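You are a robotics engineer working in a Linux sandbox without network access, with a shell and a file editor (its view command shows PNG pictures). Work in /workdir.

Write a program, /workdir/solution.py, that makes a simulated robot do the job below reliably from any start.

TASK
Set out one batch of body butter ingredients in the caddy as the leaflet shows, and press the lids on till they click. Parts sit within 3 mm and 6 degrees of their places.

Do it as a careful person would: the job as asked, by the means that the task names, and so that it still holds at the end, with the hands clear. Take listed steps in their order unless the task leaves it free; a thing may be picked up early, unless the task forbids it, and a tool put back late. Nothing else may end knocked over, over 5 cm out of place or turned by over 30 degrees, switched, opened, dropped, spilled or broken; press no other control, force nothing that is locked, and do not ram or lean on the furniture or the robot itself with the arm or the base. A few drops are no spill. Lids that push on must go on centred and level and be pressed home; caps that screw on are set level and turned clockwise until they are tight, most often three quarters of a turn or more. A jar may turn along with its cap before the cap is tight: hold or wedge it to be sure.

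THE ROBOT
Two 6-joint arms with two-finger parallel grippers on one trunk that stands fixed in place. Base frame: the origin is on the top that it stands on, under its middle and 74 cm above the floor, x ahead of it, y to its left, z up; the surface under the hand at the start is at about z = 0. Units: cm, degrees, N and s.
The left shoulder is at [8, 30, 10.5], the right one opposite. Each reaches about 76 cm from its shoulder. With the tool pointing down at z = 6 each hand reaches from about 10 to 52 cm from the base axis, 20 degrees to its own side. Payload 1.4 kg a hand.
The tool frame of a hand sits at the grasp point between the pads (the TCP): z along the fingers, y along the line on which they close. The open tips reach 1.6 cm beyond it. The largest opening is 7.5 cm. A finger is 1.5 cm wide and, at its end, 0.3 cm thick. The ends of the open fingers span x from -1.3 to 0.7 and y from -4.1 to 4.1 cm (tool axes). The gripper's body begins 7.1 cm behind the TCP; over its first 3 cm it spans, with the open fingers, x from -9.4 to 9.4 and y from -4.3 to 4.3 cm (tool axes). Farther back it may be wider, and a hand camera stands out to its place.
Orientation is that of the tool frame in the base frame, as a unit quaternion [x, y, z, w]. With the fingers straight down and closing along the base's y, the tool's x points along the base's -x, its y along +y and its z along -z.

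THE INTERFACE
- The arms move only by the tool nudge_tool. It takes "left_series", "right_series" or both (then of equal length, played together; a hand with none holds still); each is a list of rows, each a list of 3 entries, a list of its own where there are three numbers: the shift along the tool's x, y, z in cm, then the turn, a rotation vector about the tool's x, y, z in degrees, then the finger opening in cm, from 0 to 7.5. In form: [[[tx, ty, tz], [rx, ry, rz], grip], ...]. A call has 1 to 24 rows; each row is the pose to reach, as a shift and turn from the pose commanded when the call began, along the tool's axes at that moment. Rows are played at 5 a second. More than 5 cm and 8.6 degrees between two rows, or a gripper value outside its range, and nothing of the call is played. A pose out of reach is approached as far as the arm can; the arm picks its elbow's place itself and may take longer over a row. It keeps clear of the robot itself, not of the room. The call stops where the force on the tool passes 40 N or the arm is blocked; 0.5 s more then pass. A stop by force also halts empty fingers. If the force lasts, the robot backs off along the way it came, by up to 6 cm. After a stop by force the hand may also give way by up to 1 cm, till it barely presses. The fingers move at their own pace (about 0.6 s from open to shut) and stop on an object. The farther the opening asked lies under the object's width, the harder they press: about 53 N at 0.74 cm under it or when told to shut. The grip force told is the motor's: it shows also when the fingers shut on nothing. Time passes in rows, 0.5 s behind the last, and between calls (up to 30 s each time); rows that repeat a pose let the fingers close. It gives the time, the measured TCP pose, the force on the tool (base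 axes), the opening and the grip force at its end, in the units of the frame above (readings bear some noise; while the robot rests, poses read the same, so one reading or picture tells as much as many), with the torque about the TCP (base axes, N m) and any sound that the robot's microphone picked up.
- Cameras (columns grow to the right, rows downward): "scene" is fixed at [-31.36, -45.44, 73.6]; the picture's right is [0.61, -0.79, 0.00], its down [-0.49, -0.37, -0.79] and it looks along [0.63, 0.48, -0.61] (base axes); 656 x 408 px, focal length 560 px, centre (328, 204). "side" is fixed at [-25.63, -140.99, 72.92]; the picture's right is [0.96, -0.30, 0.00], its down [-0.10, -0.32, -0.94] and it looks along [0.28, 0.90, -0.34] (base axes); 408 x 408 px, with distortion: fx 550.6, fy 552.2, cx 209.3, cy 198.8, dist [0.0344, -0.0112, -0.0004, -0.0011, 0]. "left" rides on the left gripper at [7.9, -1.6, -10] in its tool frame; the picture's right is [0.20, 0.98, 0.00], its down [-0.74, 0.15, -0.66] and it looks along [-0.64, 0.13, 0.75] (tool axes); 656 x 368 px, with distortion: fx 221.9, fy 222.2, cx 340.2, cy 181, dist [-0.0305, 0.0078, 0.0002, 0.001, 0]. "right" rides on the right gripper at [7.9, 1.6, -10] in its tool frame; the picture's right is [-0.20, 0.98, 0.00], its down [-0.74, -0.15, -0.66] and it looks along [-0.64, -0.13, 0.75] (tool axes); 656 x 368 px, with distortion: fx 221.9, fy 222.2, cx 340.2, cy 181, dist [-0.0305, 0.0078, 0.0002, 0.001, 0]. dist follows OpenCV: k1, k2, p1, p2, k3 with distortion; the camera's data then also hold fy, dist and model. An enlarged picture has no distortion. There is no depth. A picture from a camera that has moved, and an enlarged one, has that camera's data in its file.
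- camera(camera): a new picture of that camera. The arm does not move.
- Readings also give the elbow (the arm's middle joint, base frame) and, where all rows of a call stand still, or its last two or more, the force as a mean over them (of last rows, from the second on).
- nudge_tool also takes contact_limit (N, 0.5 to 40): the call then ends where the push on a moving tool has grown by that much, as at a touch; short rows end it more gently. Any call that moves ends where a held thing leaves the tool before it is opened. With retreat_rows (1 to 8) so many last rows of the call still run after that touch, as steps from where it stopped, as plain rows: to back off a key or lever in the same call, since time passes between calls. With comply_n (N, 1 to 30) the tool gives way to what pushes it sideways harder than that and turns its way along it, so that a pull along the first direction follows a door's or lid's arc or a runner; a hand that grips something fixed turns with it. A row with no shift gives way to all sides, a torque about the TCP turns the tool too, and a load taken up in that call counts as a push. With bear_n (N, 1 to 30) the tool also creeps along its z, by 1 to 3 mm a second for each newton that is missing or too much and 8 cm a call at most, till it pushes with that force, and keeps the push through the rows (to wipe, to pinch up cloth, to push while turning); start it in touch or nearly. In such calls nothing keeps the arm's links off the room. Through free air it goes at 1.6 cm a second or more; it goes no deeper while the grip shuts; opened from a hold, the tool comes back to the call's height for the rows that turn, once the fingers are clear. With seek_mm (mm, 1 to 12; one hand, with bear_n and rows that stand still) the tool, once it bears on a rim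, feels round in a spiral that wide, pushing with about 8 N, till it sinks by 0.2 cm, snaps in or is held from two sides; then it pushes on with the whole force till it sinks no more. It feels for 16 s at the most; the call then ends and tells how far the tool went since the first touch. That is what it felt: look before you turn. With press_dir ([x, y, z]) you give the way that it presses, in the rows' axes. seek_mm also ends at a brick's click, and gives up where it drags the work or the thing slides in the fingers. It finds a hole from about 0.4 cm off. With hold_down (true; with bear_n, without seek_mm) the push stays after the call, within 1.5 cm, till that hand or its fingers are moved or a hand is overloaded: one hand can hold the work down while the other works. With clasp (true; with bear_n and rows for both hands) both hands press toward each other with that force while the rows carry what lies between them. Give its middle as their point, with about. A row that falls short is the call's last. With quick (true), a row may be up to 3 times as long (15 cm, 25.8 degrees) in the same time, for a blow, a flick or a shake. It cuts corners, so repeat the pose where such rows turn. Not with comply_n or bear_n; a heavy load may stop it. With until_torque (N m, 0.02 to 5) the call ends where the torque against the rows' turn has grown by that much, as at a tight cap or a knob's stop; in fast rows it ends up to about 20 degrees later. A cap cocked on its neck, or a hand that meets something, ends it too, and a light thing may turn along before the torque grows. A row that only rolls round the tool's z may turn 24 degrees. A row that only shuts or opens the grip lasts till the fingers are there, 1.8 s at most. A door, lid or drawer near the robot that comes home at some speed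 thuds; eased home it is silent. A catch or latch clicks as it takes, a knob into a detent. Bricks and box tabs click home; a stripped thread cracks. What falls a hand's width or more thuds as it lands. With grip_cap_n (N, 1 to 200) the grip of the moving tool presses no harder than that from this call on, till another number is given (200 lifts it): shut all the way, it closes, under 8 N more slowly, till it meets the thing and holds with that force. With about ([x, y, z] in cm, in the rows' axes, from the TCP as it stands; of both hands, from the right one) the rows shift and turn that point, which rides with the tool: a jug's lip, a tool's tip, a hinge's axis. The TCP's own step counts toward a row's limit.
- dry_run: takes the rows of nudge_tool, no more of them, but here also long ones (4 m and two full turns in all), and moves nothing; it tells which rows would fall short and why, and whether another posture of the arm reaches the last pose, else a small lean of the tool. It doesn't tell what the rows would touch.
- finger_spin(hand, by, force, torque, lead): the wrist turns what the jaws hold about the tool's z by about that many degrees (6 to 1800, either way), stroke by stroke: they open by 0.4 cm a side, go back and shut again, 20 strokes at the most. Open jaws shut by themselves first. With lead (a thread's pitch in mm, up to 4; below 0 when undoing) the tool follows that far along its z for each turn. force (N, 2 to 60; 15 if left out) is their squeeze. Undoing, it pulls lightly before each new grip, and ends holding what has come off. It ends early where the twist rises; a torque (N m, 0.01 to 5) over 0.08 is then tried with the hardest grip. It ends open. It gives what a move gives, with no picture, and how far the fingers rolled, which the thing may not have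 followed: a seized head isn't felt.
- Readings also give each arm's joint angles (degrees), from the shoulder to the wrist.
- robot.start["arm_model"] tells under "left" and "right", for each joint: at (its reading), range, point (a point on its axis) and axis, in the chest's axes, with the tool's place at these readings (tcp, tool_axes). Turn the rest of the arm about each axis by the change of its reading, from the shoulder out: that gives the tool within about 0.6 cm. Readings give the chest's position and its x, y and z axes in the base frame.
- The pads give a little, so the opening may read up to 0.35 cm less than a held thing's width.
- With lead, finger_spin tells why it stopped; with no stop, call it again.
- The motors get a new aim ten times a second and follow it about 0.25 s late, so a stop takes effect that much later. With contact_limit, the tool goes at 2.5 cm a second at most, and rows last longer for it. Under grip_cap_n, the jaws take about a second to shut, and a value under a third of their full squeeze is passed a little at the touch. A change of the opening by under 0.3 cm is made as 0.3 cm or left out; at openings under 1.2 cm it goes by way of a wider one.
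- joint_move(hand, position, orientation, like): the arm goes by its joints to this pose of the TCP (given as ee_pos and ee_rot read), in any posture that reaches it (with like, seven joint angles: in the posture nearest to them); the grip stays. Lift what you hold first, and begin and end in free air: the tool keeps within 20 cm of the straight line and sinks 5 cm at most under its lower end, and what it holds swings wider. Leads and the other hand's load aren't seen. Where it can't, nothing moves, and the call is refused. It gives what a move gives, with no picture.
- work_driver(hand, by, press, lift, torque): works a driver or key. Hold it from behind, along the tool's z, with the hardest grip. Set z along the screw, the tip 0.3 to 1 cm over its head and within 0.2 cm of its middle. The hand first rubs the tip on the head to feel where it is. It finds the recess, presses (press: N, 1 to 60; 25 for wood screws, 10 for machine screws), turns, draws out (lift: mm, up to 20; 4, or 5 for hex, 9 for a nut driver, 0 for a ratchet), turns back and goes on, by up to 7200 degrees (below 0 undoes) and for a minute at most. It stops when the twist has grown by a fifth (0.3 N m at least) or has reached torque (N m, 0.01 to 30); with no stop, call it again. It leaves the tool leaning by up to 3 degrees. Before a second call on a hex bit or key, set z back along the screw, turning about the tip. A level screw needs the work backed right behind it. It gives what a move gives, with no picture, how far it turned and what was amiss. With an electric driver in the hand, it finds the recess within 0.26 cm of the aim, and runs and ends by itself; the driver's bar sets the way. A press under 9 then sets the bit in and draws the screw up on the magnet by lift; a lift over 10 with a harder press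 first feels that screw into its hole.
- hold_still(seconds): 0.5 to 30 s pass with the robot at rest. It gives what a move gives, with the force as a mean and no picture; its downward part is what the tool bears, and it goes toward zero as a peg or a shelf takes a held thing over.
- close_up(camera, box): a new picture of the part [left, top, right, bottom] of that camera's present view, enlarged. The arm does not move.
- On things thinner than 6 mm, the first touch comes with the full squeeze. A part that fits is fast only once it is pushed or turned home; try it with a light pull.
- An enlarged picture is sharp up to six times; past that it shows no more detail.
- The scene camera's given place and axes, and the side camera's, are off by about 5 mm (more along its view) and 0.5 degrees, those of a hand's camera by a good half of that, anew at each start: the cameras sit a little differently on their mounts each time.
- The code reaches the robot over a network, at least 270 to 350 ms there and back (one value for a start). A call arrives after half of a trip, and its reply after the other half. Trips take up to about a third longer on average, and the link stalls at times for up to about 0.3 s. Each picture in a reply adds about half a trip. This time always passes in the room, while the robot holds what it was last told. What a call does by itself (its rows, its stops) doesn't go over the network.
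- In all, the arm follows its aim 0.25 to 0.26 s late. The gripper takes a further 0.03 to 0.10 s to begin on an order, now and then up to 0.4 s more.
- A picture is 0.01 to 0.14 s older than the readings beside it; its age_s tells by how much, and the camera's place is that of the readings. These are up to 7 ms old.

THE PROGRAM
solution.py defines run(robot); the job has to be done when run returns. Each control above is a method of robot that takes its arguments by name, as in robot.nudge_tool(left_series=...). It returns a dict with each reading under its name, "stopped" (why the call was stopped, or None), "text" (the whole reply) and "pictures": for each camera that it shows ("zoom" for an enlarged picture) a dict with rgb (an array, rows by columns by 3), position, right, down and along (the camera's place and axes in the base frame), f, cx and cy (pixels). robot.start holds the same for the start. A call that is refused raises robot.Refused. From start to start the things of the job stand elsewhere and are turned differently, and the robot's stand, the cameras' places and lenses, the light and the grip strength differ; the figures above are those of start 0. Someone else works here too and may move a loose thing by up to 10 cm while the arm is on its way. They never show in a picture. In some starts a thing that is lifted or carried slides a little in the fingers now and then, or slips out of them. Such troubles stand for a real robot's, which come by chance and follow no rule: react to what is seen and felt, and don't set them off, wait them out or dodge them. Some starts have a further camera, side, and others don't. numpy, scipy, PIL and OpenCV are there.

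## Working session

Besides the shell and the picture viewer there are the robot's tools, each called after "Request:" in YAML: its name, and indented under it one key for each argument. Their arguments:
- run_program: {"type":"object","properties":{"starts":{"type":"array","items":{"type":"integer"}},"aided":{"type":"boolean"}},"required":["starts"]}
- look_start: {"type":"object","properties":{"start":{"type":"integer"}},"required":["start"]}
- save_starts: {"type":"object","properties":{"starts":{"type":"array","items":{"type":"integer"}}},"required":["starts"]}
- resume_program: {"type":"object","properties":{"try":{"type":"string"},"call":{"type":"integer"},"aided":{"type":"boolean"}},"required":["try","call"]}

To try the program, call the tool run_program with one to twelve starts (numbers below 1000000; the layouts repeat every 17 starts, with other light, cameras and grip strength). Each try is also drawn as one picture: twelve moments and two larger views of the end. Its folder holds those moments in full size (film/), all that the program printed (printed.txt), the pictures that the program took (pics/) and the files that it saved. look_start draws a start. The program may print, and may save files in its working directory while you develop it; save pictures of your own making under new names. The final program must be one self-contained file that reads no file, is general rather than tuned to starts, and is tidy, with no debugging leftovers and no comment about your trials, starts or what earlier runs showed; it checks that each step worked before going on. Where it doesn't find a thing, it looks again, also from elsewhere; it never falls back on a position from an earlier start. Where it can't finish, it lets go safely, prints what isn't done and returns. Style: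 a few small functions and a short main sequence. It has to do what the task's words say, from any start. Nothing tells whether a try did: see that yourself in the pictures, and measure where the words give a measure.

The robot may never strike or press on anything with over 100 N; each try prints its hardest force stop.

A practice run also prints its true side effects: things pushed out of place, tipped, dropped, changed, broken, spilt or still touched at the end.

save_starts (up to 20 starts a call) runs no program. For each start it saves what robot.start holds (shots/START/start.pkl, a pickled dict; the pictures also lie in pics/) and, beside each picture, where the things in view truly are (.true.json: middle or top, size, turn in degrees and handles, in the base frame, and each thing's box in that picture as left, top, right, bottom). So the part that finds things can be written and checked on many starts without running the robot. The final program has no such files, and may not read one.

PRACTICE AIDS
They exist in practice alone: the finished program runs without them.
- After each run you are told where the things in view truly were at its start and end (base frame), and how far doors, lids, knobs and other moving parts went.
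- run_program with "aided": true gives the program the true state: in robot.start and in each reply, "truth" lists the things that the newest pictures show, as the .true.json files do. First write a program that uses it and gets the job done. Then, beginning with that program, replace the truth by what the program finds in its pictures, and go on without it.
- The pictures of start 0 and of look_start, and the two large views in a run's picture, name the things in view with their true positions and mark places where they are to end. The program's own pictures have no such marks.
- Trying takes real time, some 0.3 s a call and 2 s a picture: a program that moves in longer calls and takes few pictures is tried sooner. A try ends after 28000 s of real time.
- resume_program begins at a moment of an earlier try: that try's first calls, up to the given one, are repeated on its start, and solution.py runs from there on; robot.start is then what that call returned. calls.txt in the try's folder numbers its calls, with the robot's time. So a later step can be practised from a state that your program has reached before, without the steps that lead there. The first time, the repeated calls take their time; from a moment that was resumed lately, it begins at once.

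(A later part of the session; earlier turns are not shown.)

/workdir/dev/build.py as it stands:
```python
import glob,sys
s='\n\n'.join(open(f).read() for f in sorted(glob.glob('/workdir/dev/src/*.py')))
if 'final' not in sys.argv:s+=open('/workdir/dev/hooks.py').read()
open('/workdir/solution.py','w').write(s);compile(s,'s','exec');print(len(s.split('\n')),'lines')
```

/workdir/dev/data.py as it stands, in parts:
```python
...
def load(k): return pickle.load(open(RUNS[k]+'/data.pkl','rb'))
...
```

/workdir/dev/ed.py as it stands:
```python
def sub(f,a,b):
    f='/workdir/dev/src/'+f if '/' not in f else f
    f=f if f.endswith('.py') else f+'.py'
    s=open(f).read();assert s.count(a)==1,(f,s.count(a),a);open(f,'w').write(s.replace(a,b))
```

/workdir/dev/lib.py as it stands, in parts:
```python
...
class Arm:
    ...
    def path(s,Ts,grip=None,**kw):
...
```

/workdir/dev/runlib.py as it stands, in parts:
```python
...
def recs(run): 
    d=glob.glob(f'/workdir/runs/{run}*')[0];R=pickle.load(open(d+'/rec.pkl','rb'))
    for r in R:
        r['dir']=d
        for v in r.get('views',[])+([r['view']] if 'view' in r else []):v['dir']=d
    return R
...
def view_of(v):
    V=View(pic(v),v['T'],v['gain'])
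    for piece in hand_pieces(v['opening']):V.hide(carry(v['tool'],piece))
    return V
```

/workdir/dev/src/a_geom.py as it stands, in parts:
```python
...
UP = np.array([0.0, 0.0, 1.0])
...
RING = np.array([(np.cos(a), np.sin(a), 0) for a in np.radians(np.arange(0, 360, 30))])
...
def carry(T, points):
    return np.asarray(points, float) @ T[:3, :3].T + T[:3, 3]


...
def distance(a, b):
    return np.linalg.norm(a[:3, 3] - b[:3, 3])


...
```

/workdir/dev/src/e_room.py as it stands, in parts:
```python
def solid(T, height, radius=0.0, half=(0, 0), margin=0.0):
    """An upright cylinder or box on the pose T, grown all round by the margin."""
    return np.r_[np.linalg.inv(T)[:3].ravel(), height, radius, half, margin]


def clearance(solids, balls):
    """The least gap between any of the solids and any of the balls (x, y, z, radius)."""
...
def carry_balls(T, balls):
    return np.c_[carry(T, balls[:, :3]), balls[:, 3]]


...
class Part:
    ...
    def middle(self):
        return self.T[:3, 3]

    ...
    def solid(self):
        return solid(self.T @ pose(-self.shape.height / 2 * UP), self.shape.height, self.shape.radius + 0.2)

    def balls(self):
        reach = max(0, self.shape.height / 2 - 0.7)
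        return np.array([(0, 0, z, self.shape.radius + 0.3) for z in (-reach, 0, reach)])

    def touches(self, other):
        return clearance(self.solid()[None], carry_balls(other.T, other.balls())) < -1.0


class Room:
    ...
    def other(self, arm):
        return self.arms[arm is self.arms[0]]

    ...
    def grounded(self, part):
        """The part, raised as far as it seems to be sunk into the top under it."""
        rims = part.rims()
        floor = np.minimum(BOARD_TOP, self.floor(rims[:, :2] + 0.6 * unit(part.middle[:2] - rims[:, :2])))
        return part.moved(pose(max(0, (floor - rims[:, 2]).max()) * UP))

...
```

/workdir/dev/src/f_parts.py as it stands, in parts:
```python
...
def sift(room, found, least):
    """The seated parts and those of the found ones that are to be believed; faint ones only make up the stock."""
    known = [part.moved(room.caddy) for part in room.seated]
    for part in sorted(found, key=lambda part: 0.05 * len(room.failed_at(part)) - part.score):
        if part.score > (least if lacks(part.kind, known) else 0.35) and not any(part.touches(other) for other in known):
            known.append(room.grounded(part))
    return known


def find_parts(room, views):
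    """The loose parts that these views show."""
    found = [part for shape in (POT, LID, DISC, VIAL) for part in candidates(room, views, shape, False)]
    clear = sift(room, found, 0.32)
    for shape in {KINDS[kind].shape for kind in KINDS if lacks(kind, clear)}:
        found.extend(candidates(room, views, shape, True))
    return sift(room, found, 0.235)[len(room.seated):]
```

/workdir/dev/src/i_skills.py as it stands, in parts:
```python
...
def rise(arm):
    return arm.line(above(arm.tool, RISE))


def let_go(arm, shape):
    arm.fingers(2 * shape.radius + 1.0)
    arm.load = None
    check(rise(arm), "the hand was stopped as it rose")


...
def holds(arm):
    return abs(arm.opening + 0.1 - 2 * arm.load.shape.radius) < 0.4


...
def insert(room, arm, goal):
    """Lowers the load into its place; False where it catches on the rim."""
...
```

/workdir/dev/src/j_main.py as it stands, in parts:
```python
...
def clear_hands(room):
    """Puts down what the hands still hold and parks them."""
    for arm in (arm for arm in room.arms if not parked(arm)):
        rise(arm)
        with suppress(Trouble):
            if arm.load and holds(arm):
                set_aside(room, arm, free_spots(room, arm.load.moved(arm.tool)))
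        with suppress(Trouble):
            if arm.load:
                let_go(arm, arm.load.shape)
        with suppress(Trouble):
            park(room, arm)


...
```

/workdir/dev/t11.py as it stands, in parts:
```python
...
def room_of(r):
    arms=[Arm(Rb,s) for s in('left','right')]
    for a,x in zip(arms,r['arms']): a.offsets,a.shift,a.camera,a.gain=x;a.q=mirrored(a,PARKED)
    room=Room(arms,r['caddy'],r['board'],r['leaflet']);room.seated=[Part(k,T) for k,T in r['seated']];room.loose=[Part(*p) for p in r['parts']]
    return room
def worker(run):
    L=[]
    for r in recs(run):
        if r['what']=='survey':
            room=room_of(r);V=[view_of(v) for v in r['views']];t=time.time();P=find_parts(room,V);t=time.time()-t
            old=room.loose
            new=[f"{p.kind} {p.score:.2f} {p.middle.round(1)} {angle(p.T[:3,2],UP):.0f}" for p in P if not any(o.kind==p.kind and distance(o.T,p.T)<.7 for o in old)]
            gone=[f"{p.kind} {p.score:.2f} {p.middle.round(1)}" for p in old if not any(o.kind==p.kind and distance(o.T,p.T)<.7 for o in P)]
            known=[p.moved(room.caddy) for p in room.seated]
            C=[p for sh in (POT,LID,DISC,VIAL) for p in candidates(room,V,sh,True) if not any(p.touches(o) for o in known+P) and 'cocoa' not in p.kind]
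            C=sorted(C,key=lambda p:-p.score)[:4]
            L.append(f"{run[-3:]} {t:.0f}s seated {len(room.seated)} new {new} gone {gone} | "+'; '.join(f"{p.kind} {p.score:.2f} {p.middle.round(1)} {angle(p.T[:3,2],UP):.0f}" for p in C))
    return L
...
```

View /workdir/v/a.png

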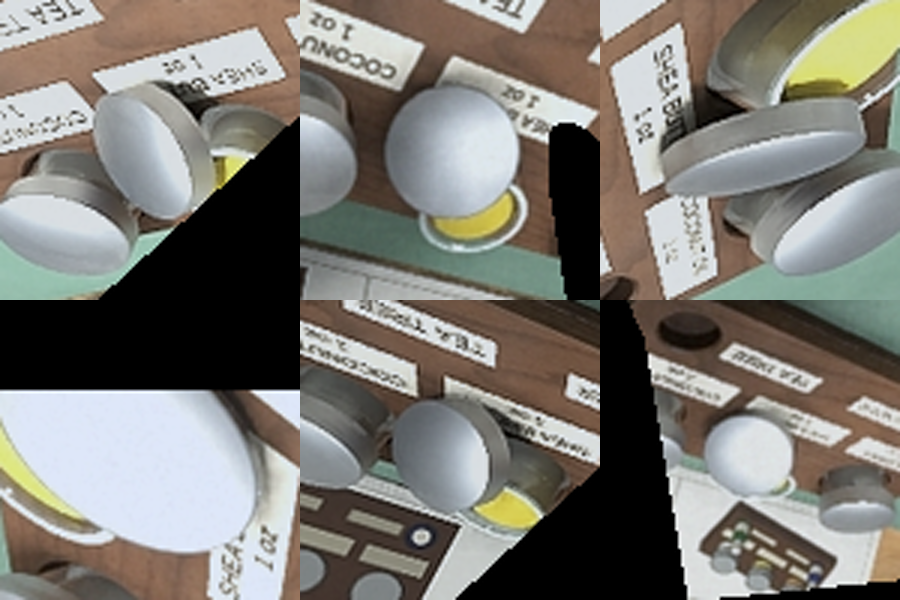

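```bash
cd /workdir/dev; cat > /tmp/e.py <<'E'
import sys; sys.path.insert(0,'/workdir/dev')
from ed import sub
sub('src/e_room.py','''    def touches(self, other):
        return clearance(self.solid()[None], carry_balls(other.T, other.balls())) < -1.0
''','''    def enters(self, other):
        """Whether its core reaches into the other part."""
        core = np.vstack([self.balls()[:, :3] + 0.6 * self.shape.radius * way for way in (0 * UP, *RING)])
        return clearance(other.solid()[None], np.pad(carry(self.T, core), [(0, 0), (0, 1)])) <= 0
''')
sub('src/f_parts.py','not any(part.touches(other) for other in known)','not any(part.enters(other) or other.enters(part) for other in known)')
sub('src/j_main.py','''        rise(arm)
        with suppress(Trouble):
            if arm.load and holds(arm):''','''        with suppress(Trouble):
            if arm.load and holds(arm):''')
sub('src/j_main.py','''            if arm.load:
                let_go(arm, arm.load.shape)
''','''            if arm.load:
                let_go(arm, arm.load.shape)
            else:
                rise(arm)
''')
E
python /tmp/e.py; sed -i 's/p.touches(o) for/p.enters(o) or o.enters(p) for/' t11.py; grep -n touches src/*; time python t11.py 019_start195 019_start198 018_start170 018_start174 018_start185 019_start189| cut -c1-230
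```

```text
195 7s seated 0 new [] gone [] | lid 0.38 [ 47.3 -30.    1.2] 4; lid 0.19 [ 24.6 -48.1   2.2] 43; coconut oil 0.19 [47.  -0.2  1.6] 32; pot 0.18 [39.2 -1.1  4.9] 2
195 12s seated 0 new [] gone [] | coconut oil 0.22 [31.1 -6.6  4.5] 74; coconut oil 0.22 [33.2  0.1  5.1] 42; pot 0.19 [39.2 -1.   4.9] 1; coconut oil 0.18 [ 47.1 -19.    2.7] 32
195 6s seated 6 new ['lid 0.39 [ 48.  -30.1   1.8] 3'] gone [] | lid 0.34 [ 38.7 -28.9   1.2] 9; lid 0.32 [ 48.1 -30.1   0.4] 2; lid 0.23 [47.2 -9.6  3.1] 44; pot 0.22 [ 61.5 -21.9   2.2] 33
195 9s seated 8 new ['lid 0.44 [37.2 -3.5  5.5] 35'] gone [] | coconut oil 0.28 [31.2 -4.2  4.4] 109; lid 0.25 [ 64.5 -26.9   2.2] 30; pot 0.18 [30.2  4.9  5.8] 100; lid 0.18 [ 50.1 -22.    2.8] 88
195 9s seated 10 new ['lid 0.35 [37.  -3.3  5.5] 36'] gone [] | lid 0.23 [ 64.6 -26.9   2. ] 30; coconut oil 0.18 [ 49.7 -21.8   1.8] 81; lid 0.17 [ 21.3 -61.2   1.5] 39; coconut oil 0.17 [47.3  5.   1.6] 32
195 8s seated 10 new ['lid 0.43 [37.1 -3.3  5.4] 34'] gone ['lid 0.24 [36.5 -3.6  5.8]'] | coconut oil 0.22 [47.3  9.5  2.7] 48; coconut oil 0.17 [47.3 14.6  2.8] 47; lid 0.16 [ 1.1 39.   2.4] 84; lid 0.16 [46.6 -6.7  3.1] 30
195 9s seated 10 new ['lid 0.46 [37.  -3.2  5.4] 34'] gone [] | pot 0.23 [ 60.1 -26.3   3.1] 29; coconut oil 0.17 [33.4 -8.9  4.9] 41; lid 0.16 [46.1  6.4  2.9] 43; coconut oil 0.16 [47.3  9.1  1.8] 42
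195 9s seated 10 new ['lid 0.37 [37.  -3.3  5.4] 35'] gone [] | pot 0.16 [ 22.8 -48.6   2.3] 91; pot 0.15 [ 16.1 -69.3   2.5] 91; pot 0.15 [ 22.7 -48.3   2.9] 44; coconut oil 0.15 [33.2  4.9  5.1] 41
195 8s seated 10 new ['lid 0.40 [37.  -3.3  5.4] 35'] gone [] | lid 0.20 [ 24.1 -48.5   2.1] 88; pot 0.19 [ 23.1 -48.7   2.1] 88; coconut oil 0.18 [50.4 19.3  1.9] 87; lid 0.17 [49.7 20.   3. ] 88
195 9s seated 10 new ['lid 0.37 [37.  -3.3  5.4] 34'] gone [] | coconut oil 0.22 [47.4  9.2  2.7] 48; coconut oil 0.22 [47.1 12.4  3. ] 47; lid 0.17 [49.9 19.8  2.7] 81; coconut oil 0.17 [49.8 19.8  1.9] 82
195 9s seated 10 new ['lid 0.43 [37.1 -3.3  5.4] 34'] gone [] | pot 0.22 [ 60.5 -22.1   2.8] 33; coconut oil 0.20 [47.3  2.9  1.4] 31; coconut oil 0.19 [47.  18.7  3.1] 45; lid 0.19 [46.7 17.9  3.4] 45
195 9s seated 10 new ['lid 0.41 [37.  -3.2  5.4] 34'] gone [] | coconut oil 0.22 [31.2 -6.7  4.3] 110; lid 0.19 [ 50.8 -21.9   2.8] 84; lid 0.16 [ 46.2 -19.8   3.2] 31; lid 0.15 [30.   3.3  5.1] 45
195 9s seated 10 new [] gone [] | coconut oil 0.19 [47.4 17.   2.7] 45; lid 0.19 [ 46.7 -18.3   3.3] 42; lid 0.18 [46.5 16.1  2.9] 34; coconut oil 0.18 [ 50.3 -21.5   2. ] 87
198 10s seated 0 new [] gone ['lid 0.31 [ 48.1 -32.    1.9]'] | lid 0.33 [ 33.5 -29.4   1.3] 7; lid 0.24 [ 48.1 -32.    1.3] 19; lid 0.22 [40.   0.4  5.5] 31; pot 0.21 [42.4 -7.5  6.6] 42
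198 15s seated 0 new [] gone [] | lid 0.23 [46.9 -7.2  3.7] 36; lid 0.21 [33.6 -2.   5. ] 37; coconut oil 0.21 [ 47.3 -11.8   2.7] 34; coconut oil 0.19 [47.7 12.7  2.4] 38
198 10s seated 4 new [] gone [] | clove 0.22 [ 47.6 -12.3   4.8] 58; pot 0.21 [ 61.2 -21.3   2.2] 94; coconut oil 0.19 [47.6 16.   2.6] 41; coconut oil 0.18 [48.1 20.   2.1] 40
198 10s seated 6 new [] gone [] | coconut oil 0.20 [48.1 18.   2.2] 40; coconut oil 0.18 [47.9 21.9  2.6] 38; coconut oil 0.18 [47.3 -2.5  2.5] 43; coconut oil 0.18 [ 47.6 -11.8   2.4] 37
198 8s seated 8 new [] gone [] | lid 0.28 [ 34.8 -27.6   1.1] 3; coconut oil 0.20 [47.9  0.4  1.9] 44; pot 0.19 [42.7 -7.4  6.5] 43; coconut oil 0.18 [47.4 -2.3  2.4] 44
198 8s seated 10 new [] gone [] | coconut oil 0.25 [31.   2.1  4.7] 111; pot 0.18 [ 47.5 -14.2   3.6] 37; pot 0.18 [ 23.7 -47.    3.4] 41; lid 0.18 [33.1 -3.   5.3] 42
198 6s seated 11 new [] gone [] | coconut oil 0.19 [47.8 20.2  2.4] 41; coconut oil 0.17 [47.5 12.5  2.5] 40; coconut oil 0.17 [48.3 -1.4  1.5] 43; coconut oil 0.16 [48.2  5.2  1.7] 43
170 6s seated 0 new [] gone [] | lid 0.20 [16.7 45.5  4.1] 98; lid 0.18 [30.6 13.   5.5] 72; lid 0.18 [32.9 25.1  5.2] 37; coconut oil 0.17 [45.7  4.1  3. ] 33
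170 5s seated 2 new [] gone [] | coconut oil 0.36 [17.  41.9  1.2] 19; lid 0.29 [16.8 45.8  3.4] 97; coconut oil 0.23 [34.1 16.2  5. ] 107; pot 0.20 [67.2 32.2  3.3] 31
170 14s seated 5 new [] gone [] | pot 0.25 [47.4 -0.8  4.6] 40; coconut oil 0.24 [32.7 28.4  5.6] 44; lid 0.23 [32.5 27.7  5.8] 43; coconut oil 0.21 [ 1.8 33.6  1.5] 111
170 10s seated 5 new [] gone [] | lid 0.26 [ 43.6 -13.9   1.3] 9; lid 0.24 [30.7 13.4  5.5] 110; lid 0.22 [16.8 45.9  3.2] 97; coconut oil 0.21 [32.9 26.5  5.2] 43
170 10s seated 5 new [] gone [] | pot 0.24 [47.2 -0.6  4.7] 40; coconut oil 0.21 [33.1 25.3  5.1] 37; coconut oil 0.19 [46.9 -2.6  2.3] 44; lid 0.18 [32.7 27.2  5.4] 43
170 9s seated 5 new [] gone [] | lid 0.21 [32.7 27.6  5.7] 42; coconut oil 0.20 [34.7 28.7  3.7] 32; coconut oil 0.19 [32.9 -9.9  1. ] 5; lid 0.17 [49.9 29.7  3. ] 92
174 6s seated 0 new [] gone [] | lid 0.27 [50.5 50.7  2.7] 92; pot 0.22 [50.8 52.   2.2] 93; pot 0.20 [39.3 29.   4.8] 1; lid 0.20 [32.6 35.5  5.7] 43
174 6s seated 1 new [] gone [] | clove 0.23 [30.5 37.7  7.4] 13; lid 0.23 [32.6 35.4  5.8] 44; pot 0.20 [29.2 34.4  6.6] 90; coconut oil 0.19 [33.3 19.4  5.1] 41
174 7s seated 3 new [] gone [] | coconut oil 0.24 [34.2 38.7  4.5] 38; pot 0.22 [50.8 52.   2.1] 93; lid 0.21 [32.9 29.8  5.4] 44; coconut oil 0.21 [35.7 29.   4.5] 96
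174 7s seated 3 new [] gone [] | coconut oil 0.27 [50.1 50.6  2. ] 93; coconut oil 0.23 [34.2 30.6  4.3] 40; lid 0.22 [31.1 33.7  5.7] 103; lid 0.22 [32.8 35.5  5.6] 38
174 12s seated 10 new [] gone [] | lid 0.21 [33.  35.6  5.4] 43; pot 0.21 [50.7 51.9  2.2] 93; coconut oil 0.21 [34.4 38.7  4.4] 38; lid 0.20 [33.  29.9  5.3] 43
174 6s seated 10 new [] gone [] | coconut oil 0.21 [34.2 30.5  4.4] 38; lid 0.20 [33.6 38.6  5.2] 53; coconut oil 0.19 [34.5 39.1  4.3] 37; lid 0.18 [32.7 35.5  5.7] 39
174 6s seated 11 new [] gone [] | lid 0.23 [51.  50.7  2.3] 93; coconut oil 0.23 [33.9 35.7  4.6] 44; coconut oil 0.23 [34.7 38.9  4.1] 37; pot 0.22 [50.7 51.9  2.2] 93
185 12s seated 0 new [] gone [] | lid 0.34 [ 48.5 -23.9   0.6] 12; coconut oil 0.23 [30.9  5.7  5.2] 76; lid 0.19 [30.7  5.7  5.9] 76; coconut oil 0.18 [46.3  0.3  2.8] 33
185 6s seated 7 new [] gone [] | lid 0.30 [ 48.4 -24.    0.6] 11; lid 0.19 [45.8 -7.4  2.9] 32; lid 0.17 [46.1  0.7  2.8] 35; pot 0.17 [44.8 -2.9  4.6] 30
189 8s seated 0 new [] gone [] | lid 0.24 [30.8 -6.1  5.1] 78; coconut oil 0.21 [48.2 -6.2  1.9] 46; lid 0.21 [40.3  1.2  5.4] 33; lid 0.20 [40.8 -2.   5.3] 31
189 7s seated 2 new [] gone [] | coconut oil 0.19 [47.6  8.6  2.3] 48; coconut oil 0.19 [47.7 -7.2  2.3] 43; lid 0.17 [46.7  0.6  3.3] 46; coconut oil 0.17 [30.8 -5.8  5.3] 79
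189 7s seated 2 new [] gone [] | lid 0.40 [ 33.8 -29.5   1.1] 3; coconut oil 0.21 [ 25.8 -33.4   0.8] 2; coconut oil 0.20 [47.6  8.2  2.2] 45; coconut oil 0.20 [47.6 -8.2  2.3] 45
real	8m40.156s
user	16m37.203s
sys	0m1.159s
```

```bash
cd /workdir/dev; cat > /tmp/e.py <<'E'
import sys; sys.path.insert(0,'/workdir/dev')
from ed import sub
sub('src/e_room.py','''        return clearance(other.solid()[None], np.pad(carry(self.T, core), [(0, 0), (0, 1)])) <= 0
''','''        return distance(self.T, other.T) < 2.2 or clearance(other.solid()[None], np.pad(carry(self.T, core), [(0, 0), (0, 1)])) <= 0
''')
sub('src/f_parts.py','''    for part in sorted(found, key=''','''    for part in sorted(map(room.grounded, found), key=''')
sub('src/f_parts.py','known.append(room.grounded(part))','known.append(part)')
E
python /tmp/e.py; sed -n '/^def sift/,/return known/p' src/f_parts.py; cat > t15.py <<'E'
from t11 import *
def w(a):
    run,k=a;r=[r for r in recs(run) if r['what']=='survey'][k];room=room_of(r);P=find_parts(room,[view_of(v) for v in r['views']]);old=room.loose
    f=lambda A,B:[f"{p.kind} {p.score:.2f} {p.middle.round(1)}" for p in A if not any(o.kind==p.kind and distance(o.T,p.T)<.7 for o in B)]
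    return f"{run} {k} new {f(P,old)} gone {f(old,P)}"
from multiprocessing import Pool
J=[('019_start195',k) for k in (0,2,3,6)]+[('019_start198',k) for k in (0,4)]+[('018_start185',0),('018_start170',1),('019_start189',2),('019_start193',0),('018_start171',0),('018_start174',0)]
with Pool(2) as p:print('\n'.join(p.map(w,J,1)))
E
python t15.py; python build.py
```

```text
def sift(room, found, least):
    """The seated parts and those of the found ones that are to be believed; faint ones only make up the stock."""
    known = [part.moved(room.caddy) for part in room.seated]
    for part in sorted(map(room.grounded, found), key=lambda part: 0.05 * len(room.failed_at(part)) - part.score):
        if part.score > (least if lacks(part.kind, known) else 0.35) and not any(part.enters(other) or other.enters(part) for other in known):
            known.append(part)
    return known
019_start195 0 new [] gone []
019_start195 2 new [] gone []
019_start195 3 new ['lid 0.44 [37.2 -3.5  5.5]'] gone []
019_start195 6 new ['lid 0.46 [37.  -3.2  5.4]'] gone []
019_start198 0 new [] gone []
019_start198 4 new [] gone []
018_start185 0 new [] gone []
018_start170 1 new [] gone []
019_start189 2 new [] gone []
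019_start193 0 new [] gone []
018_start171 0 new [] gone []
018_start174 0 new [] gone []
1414 lines
```

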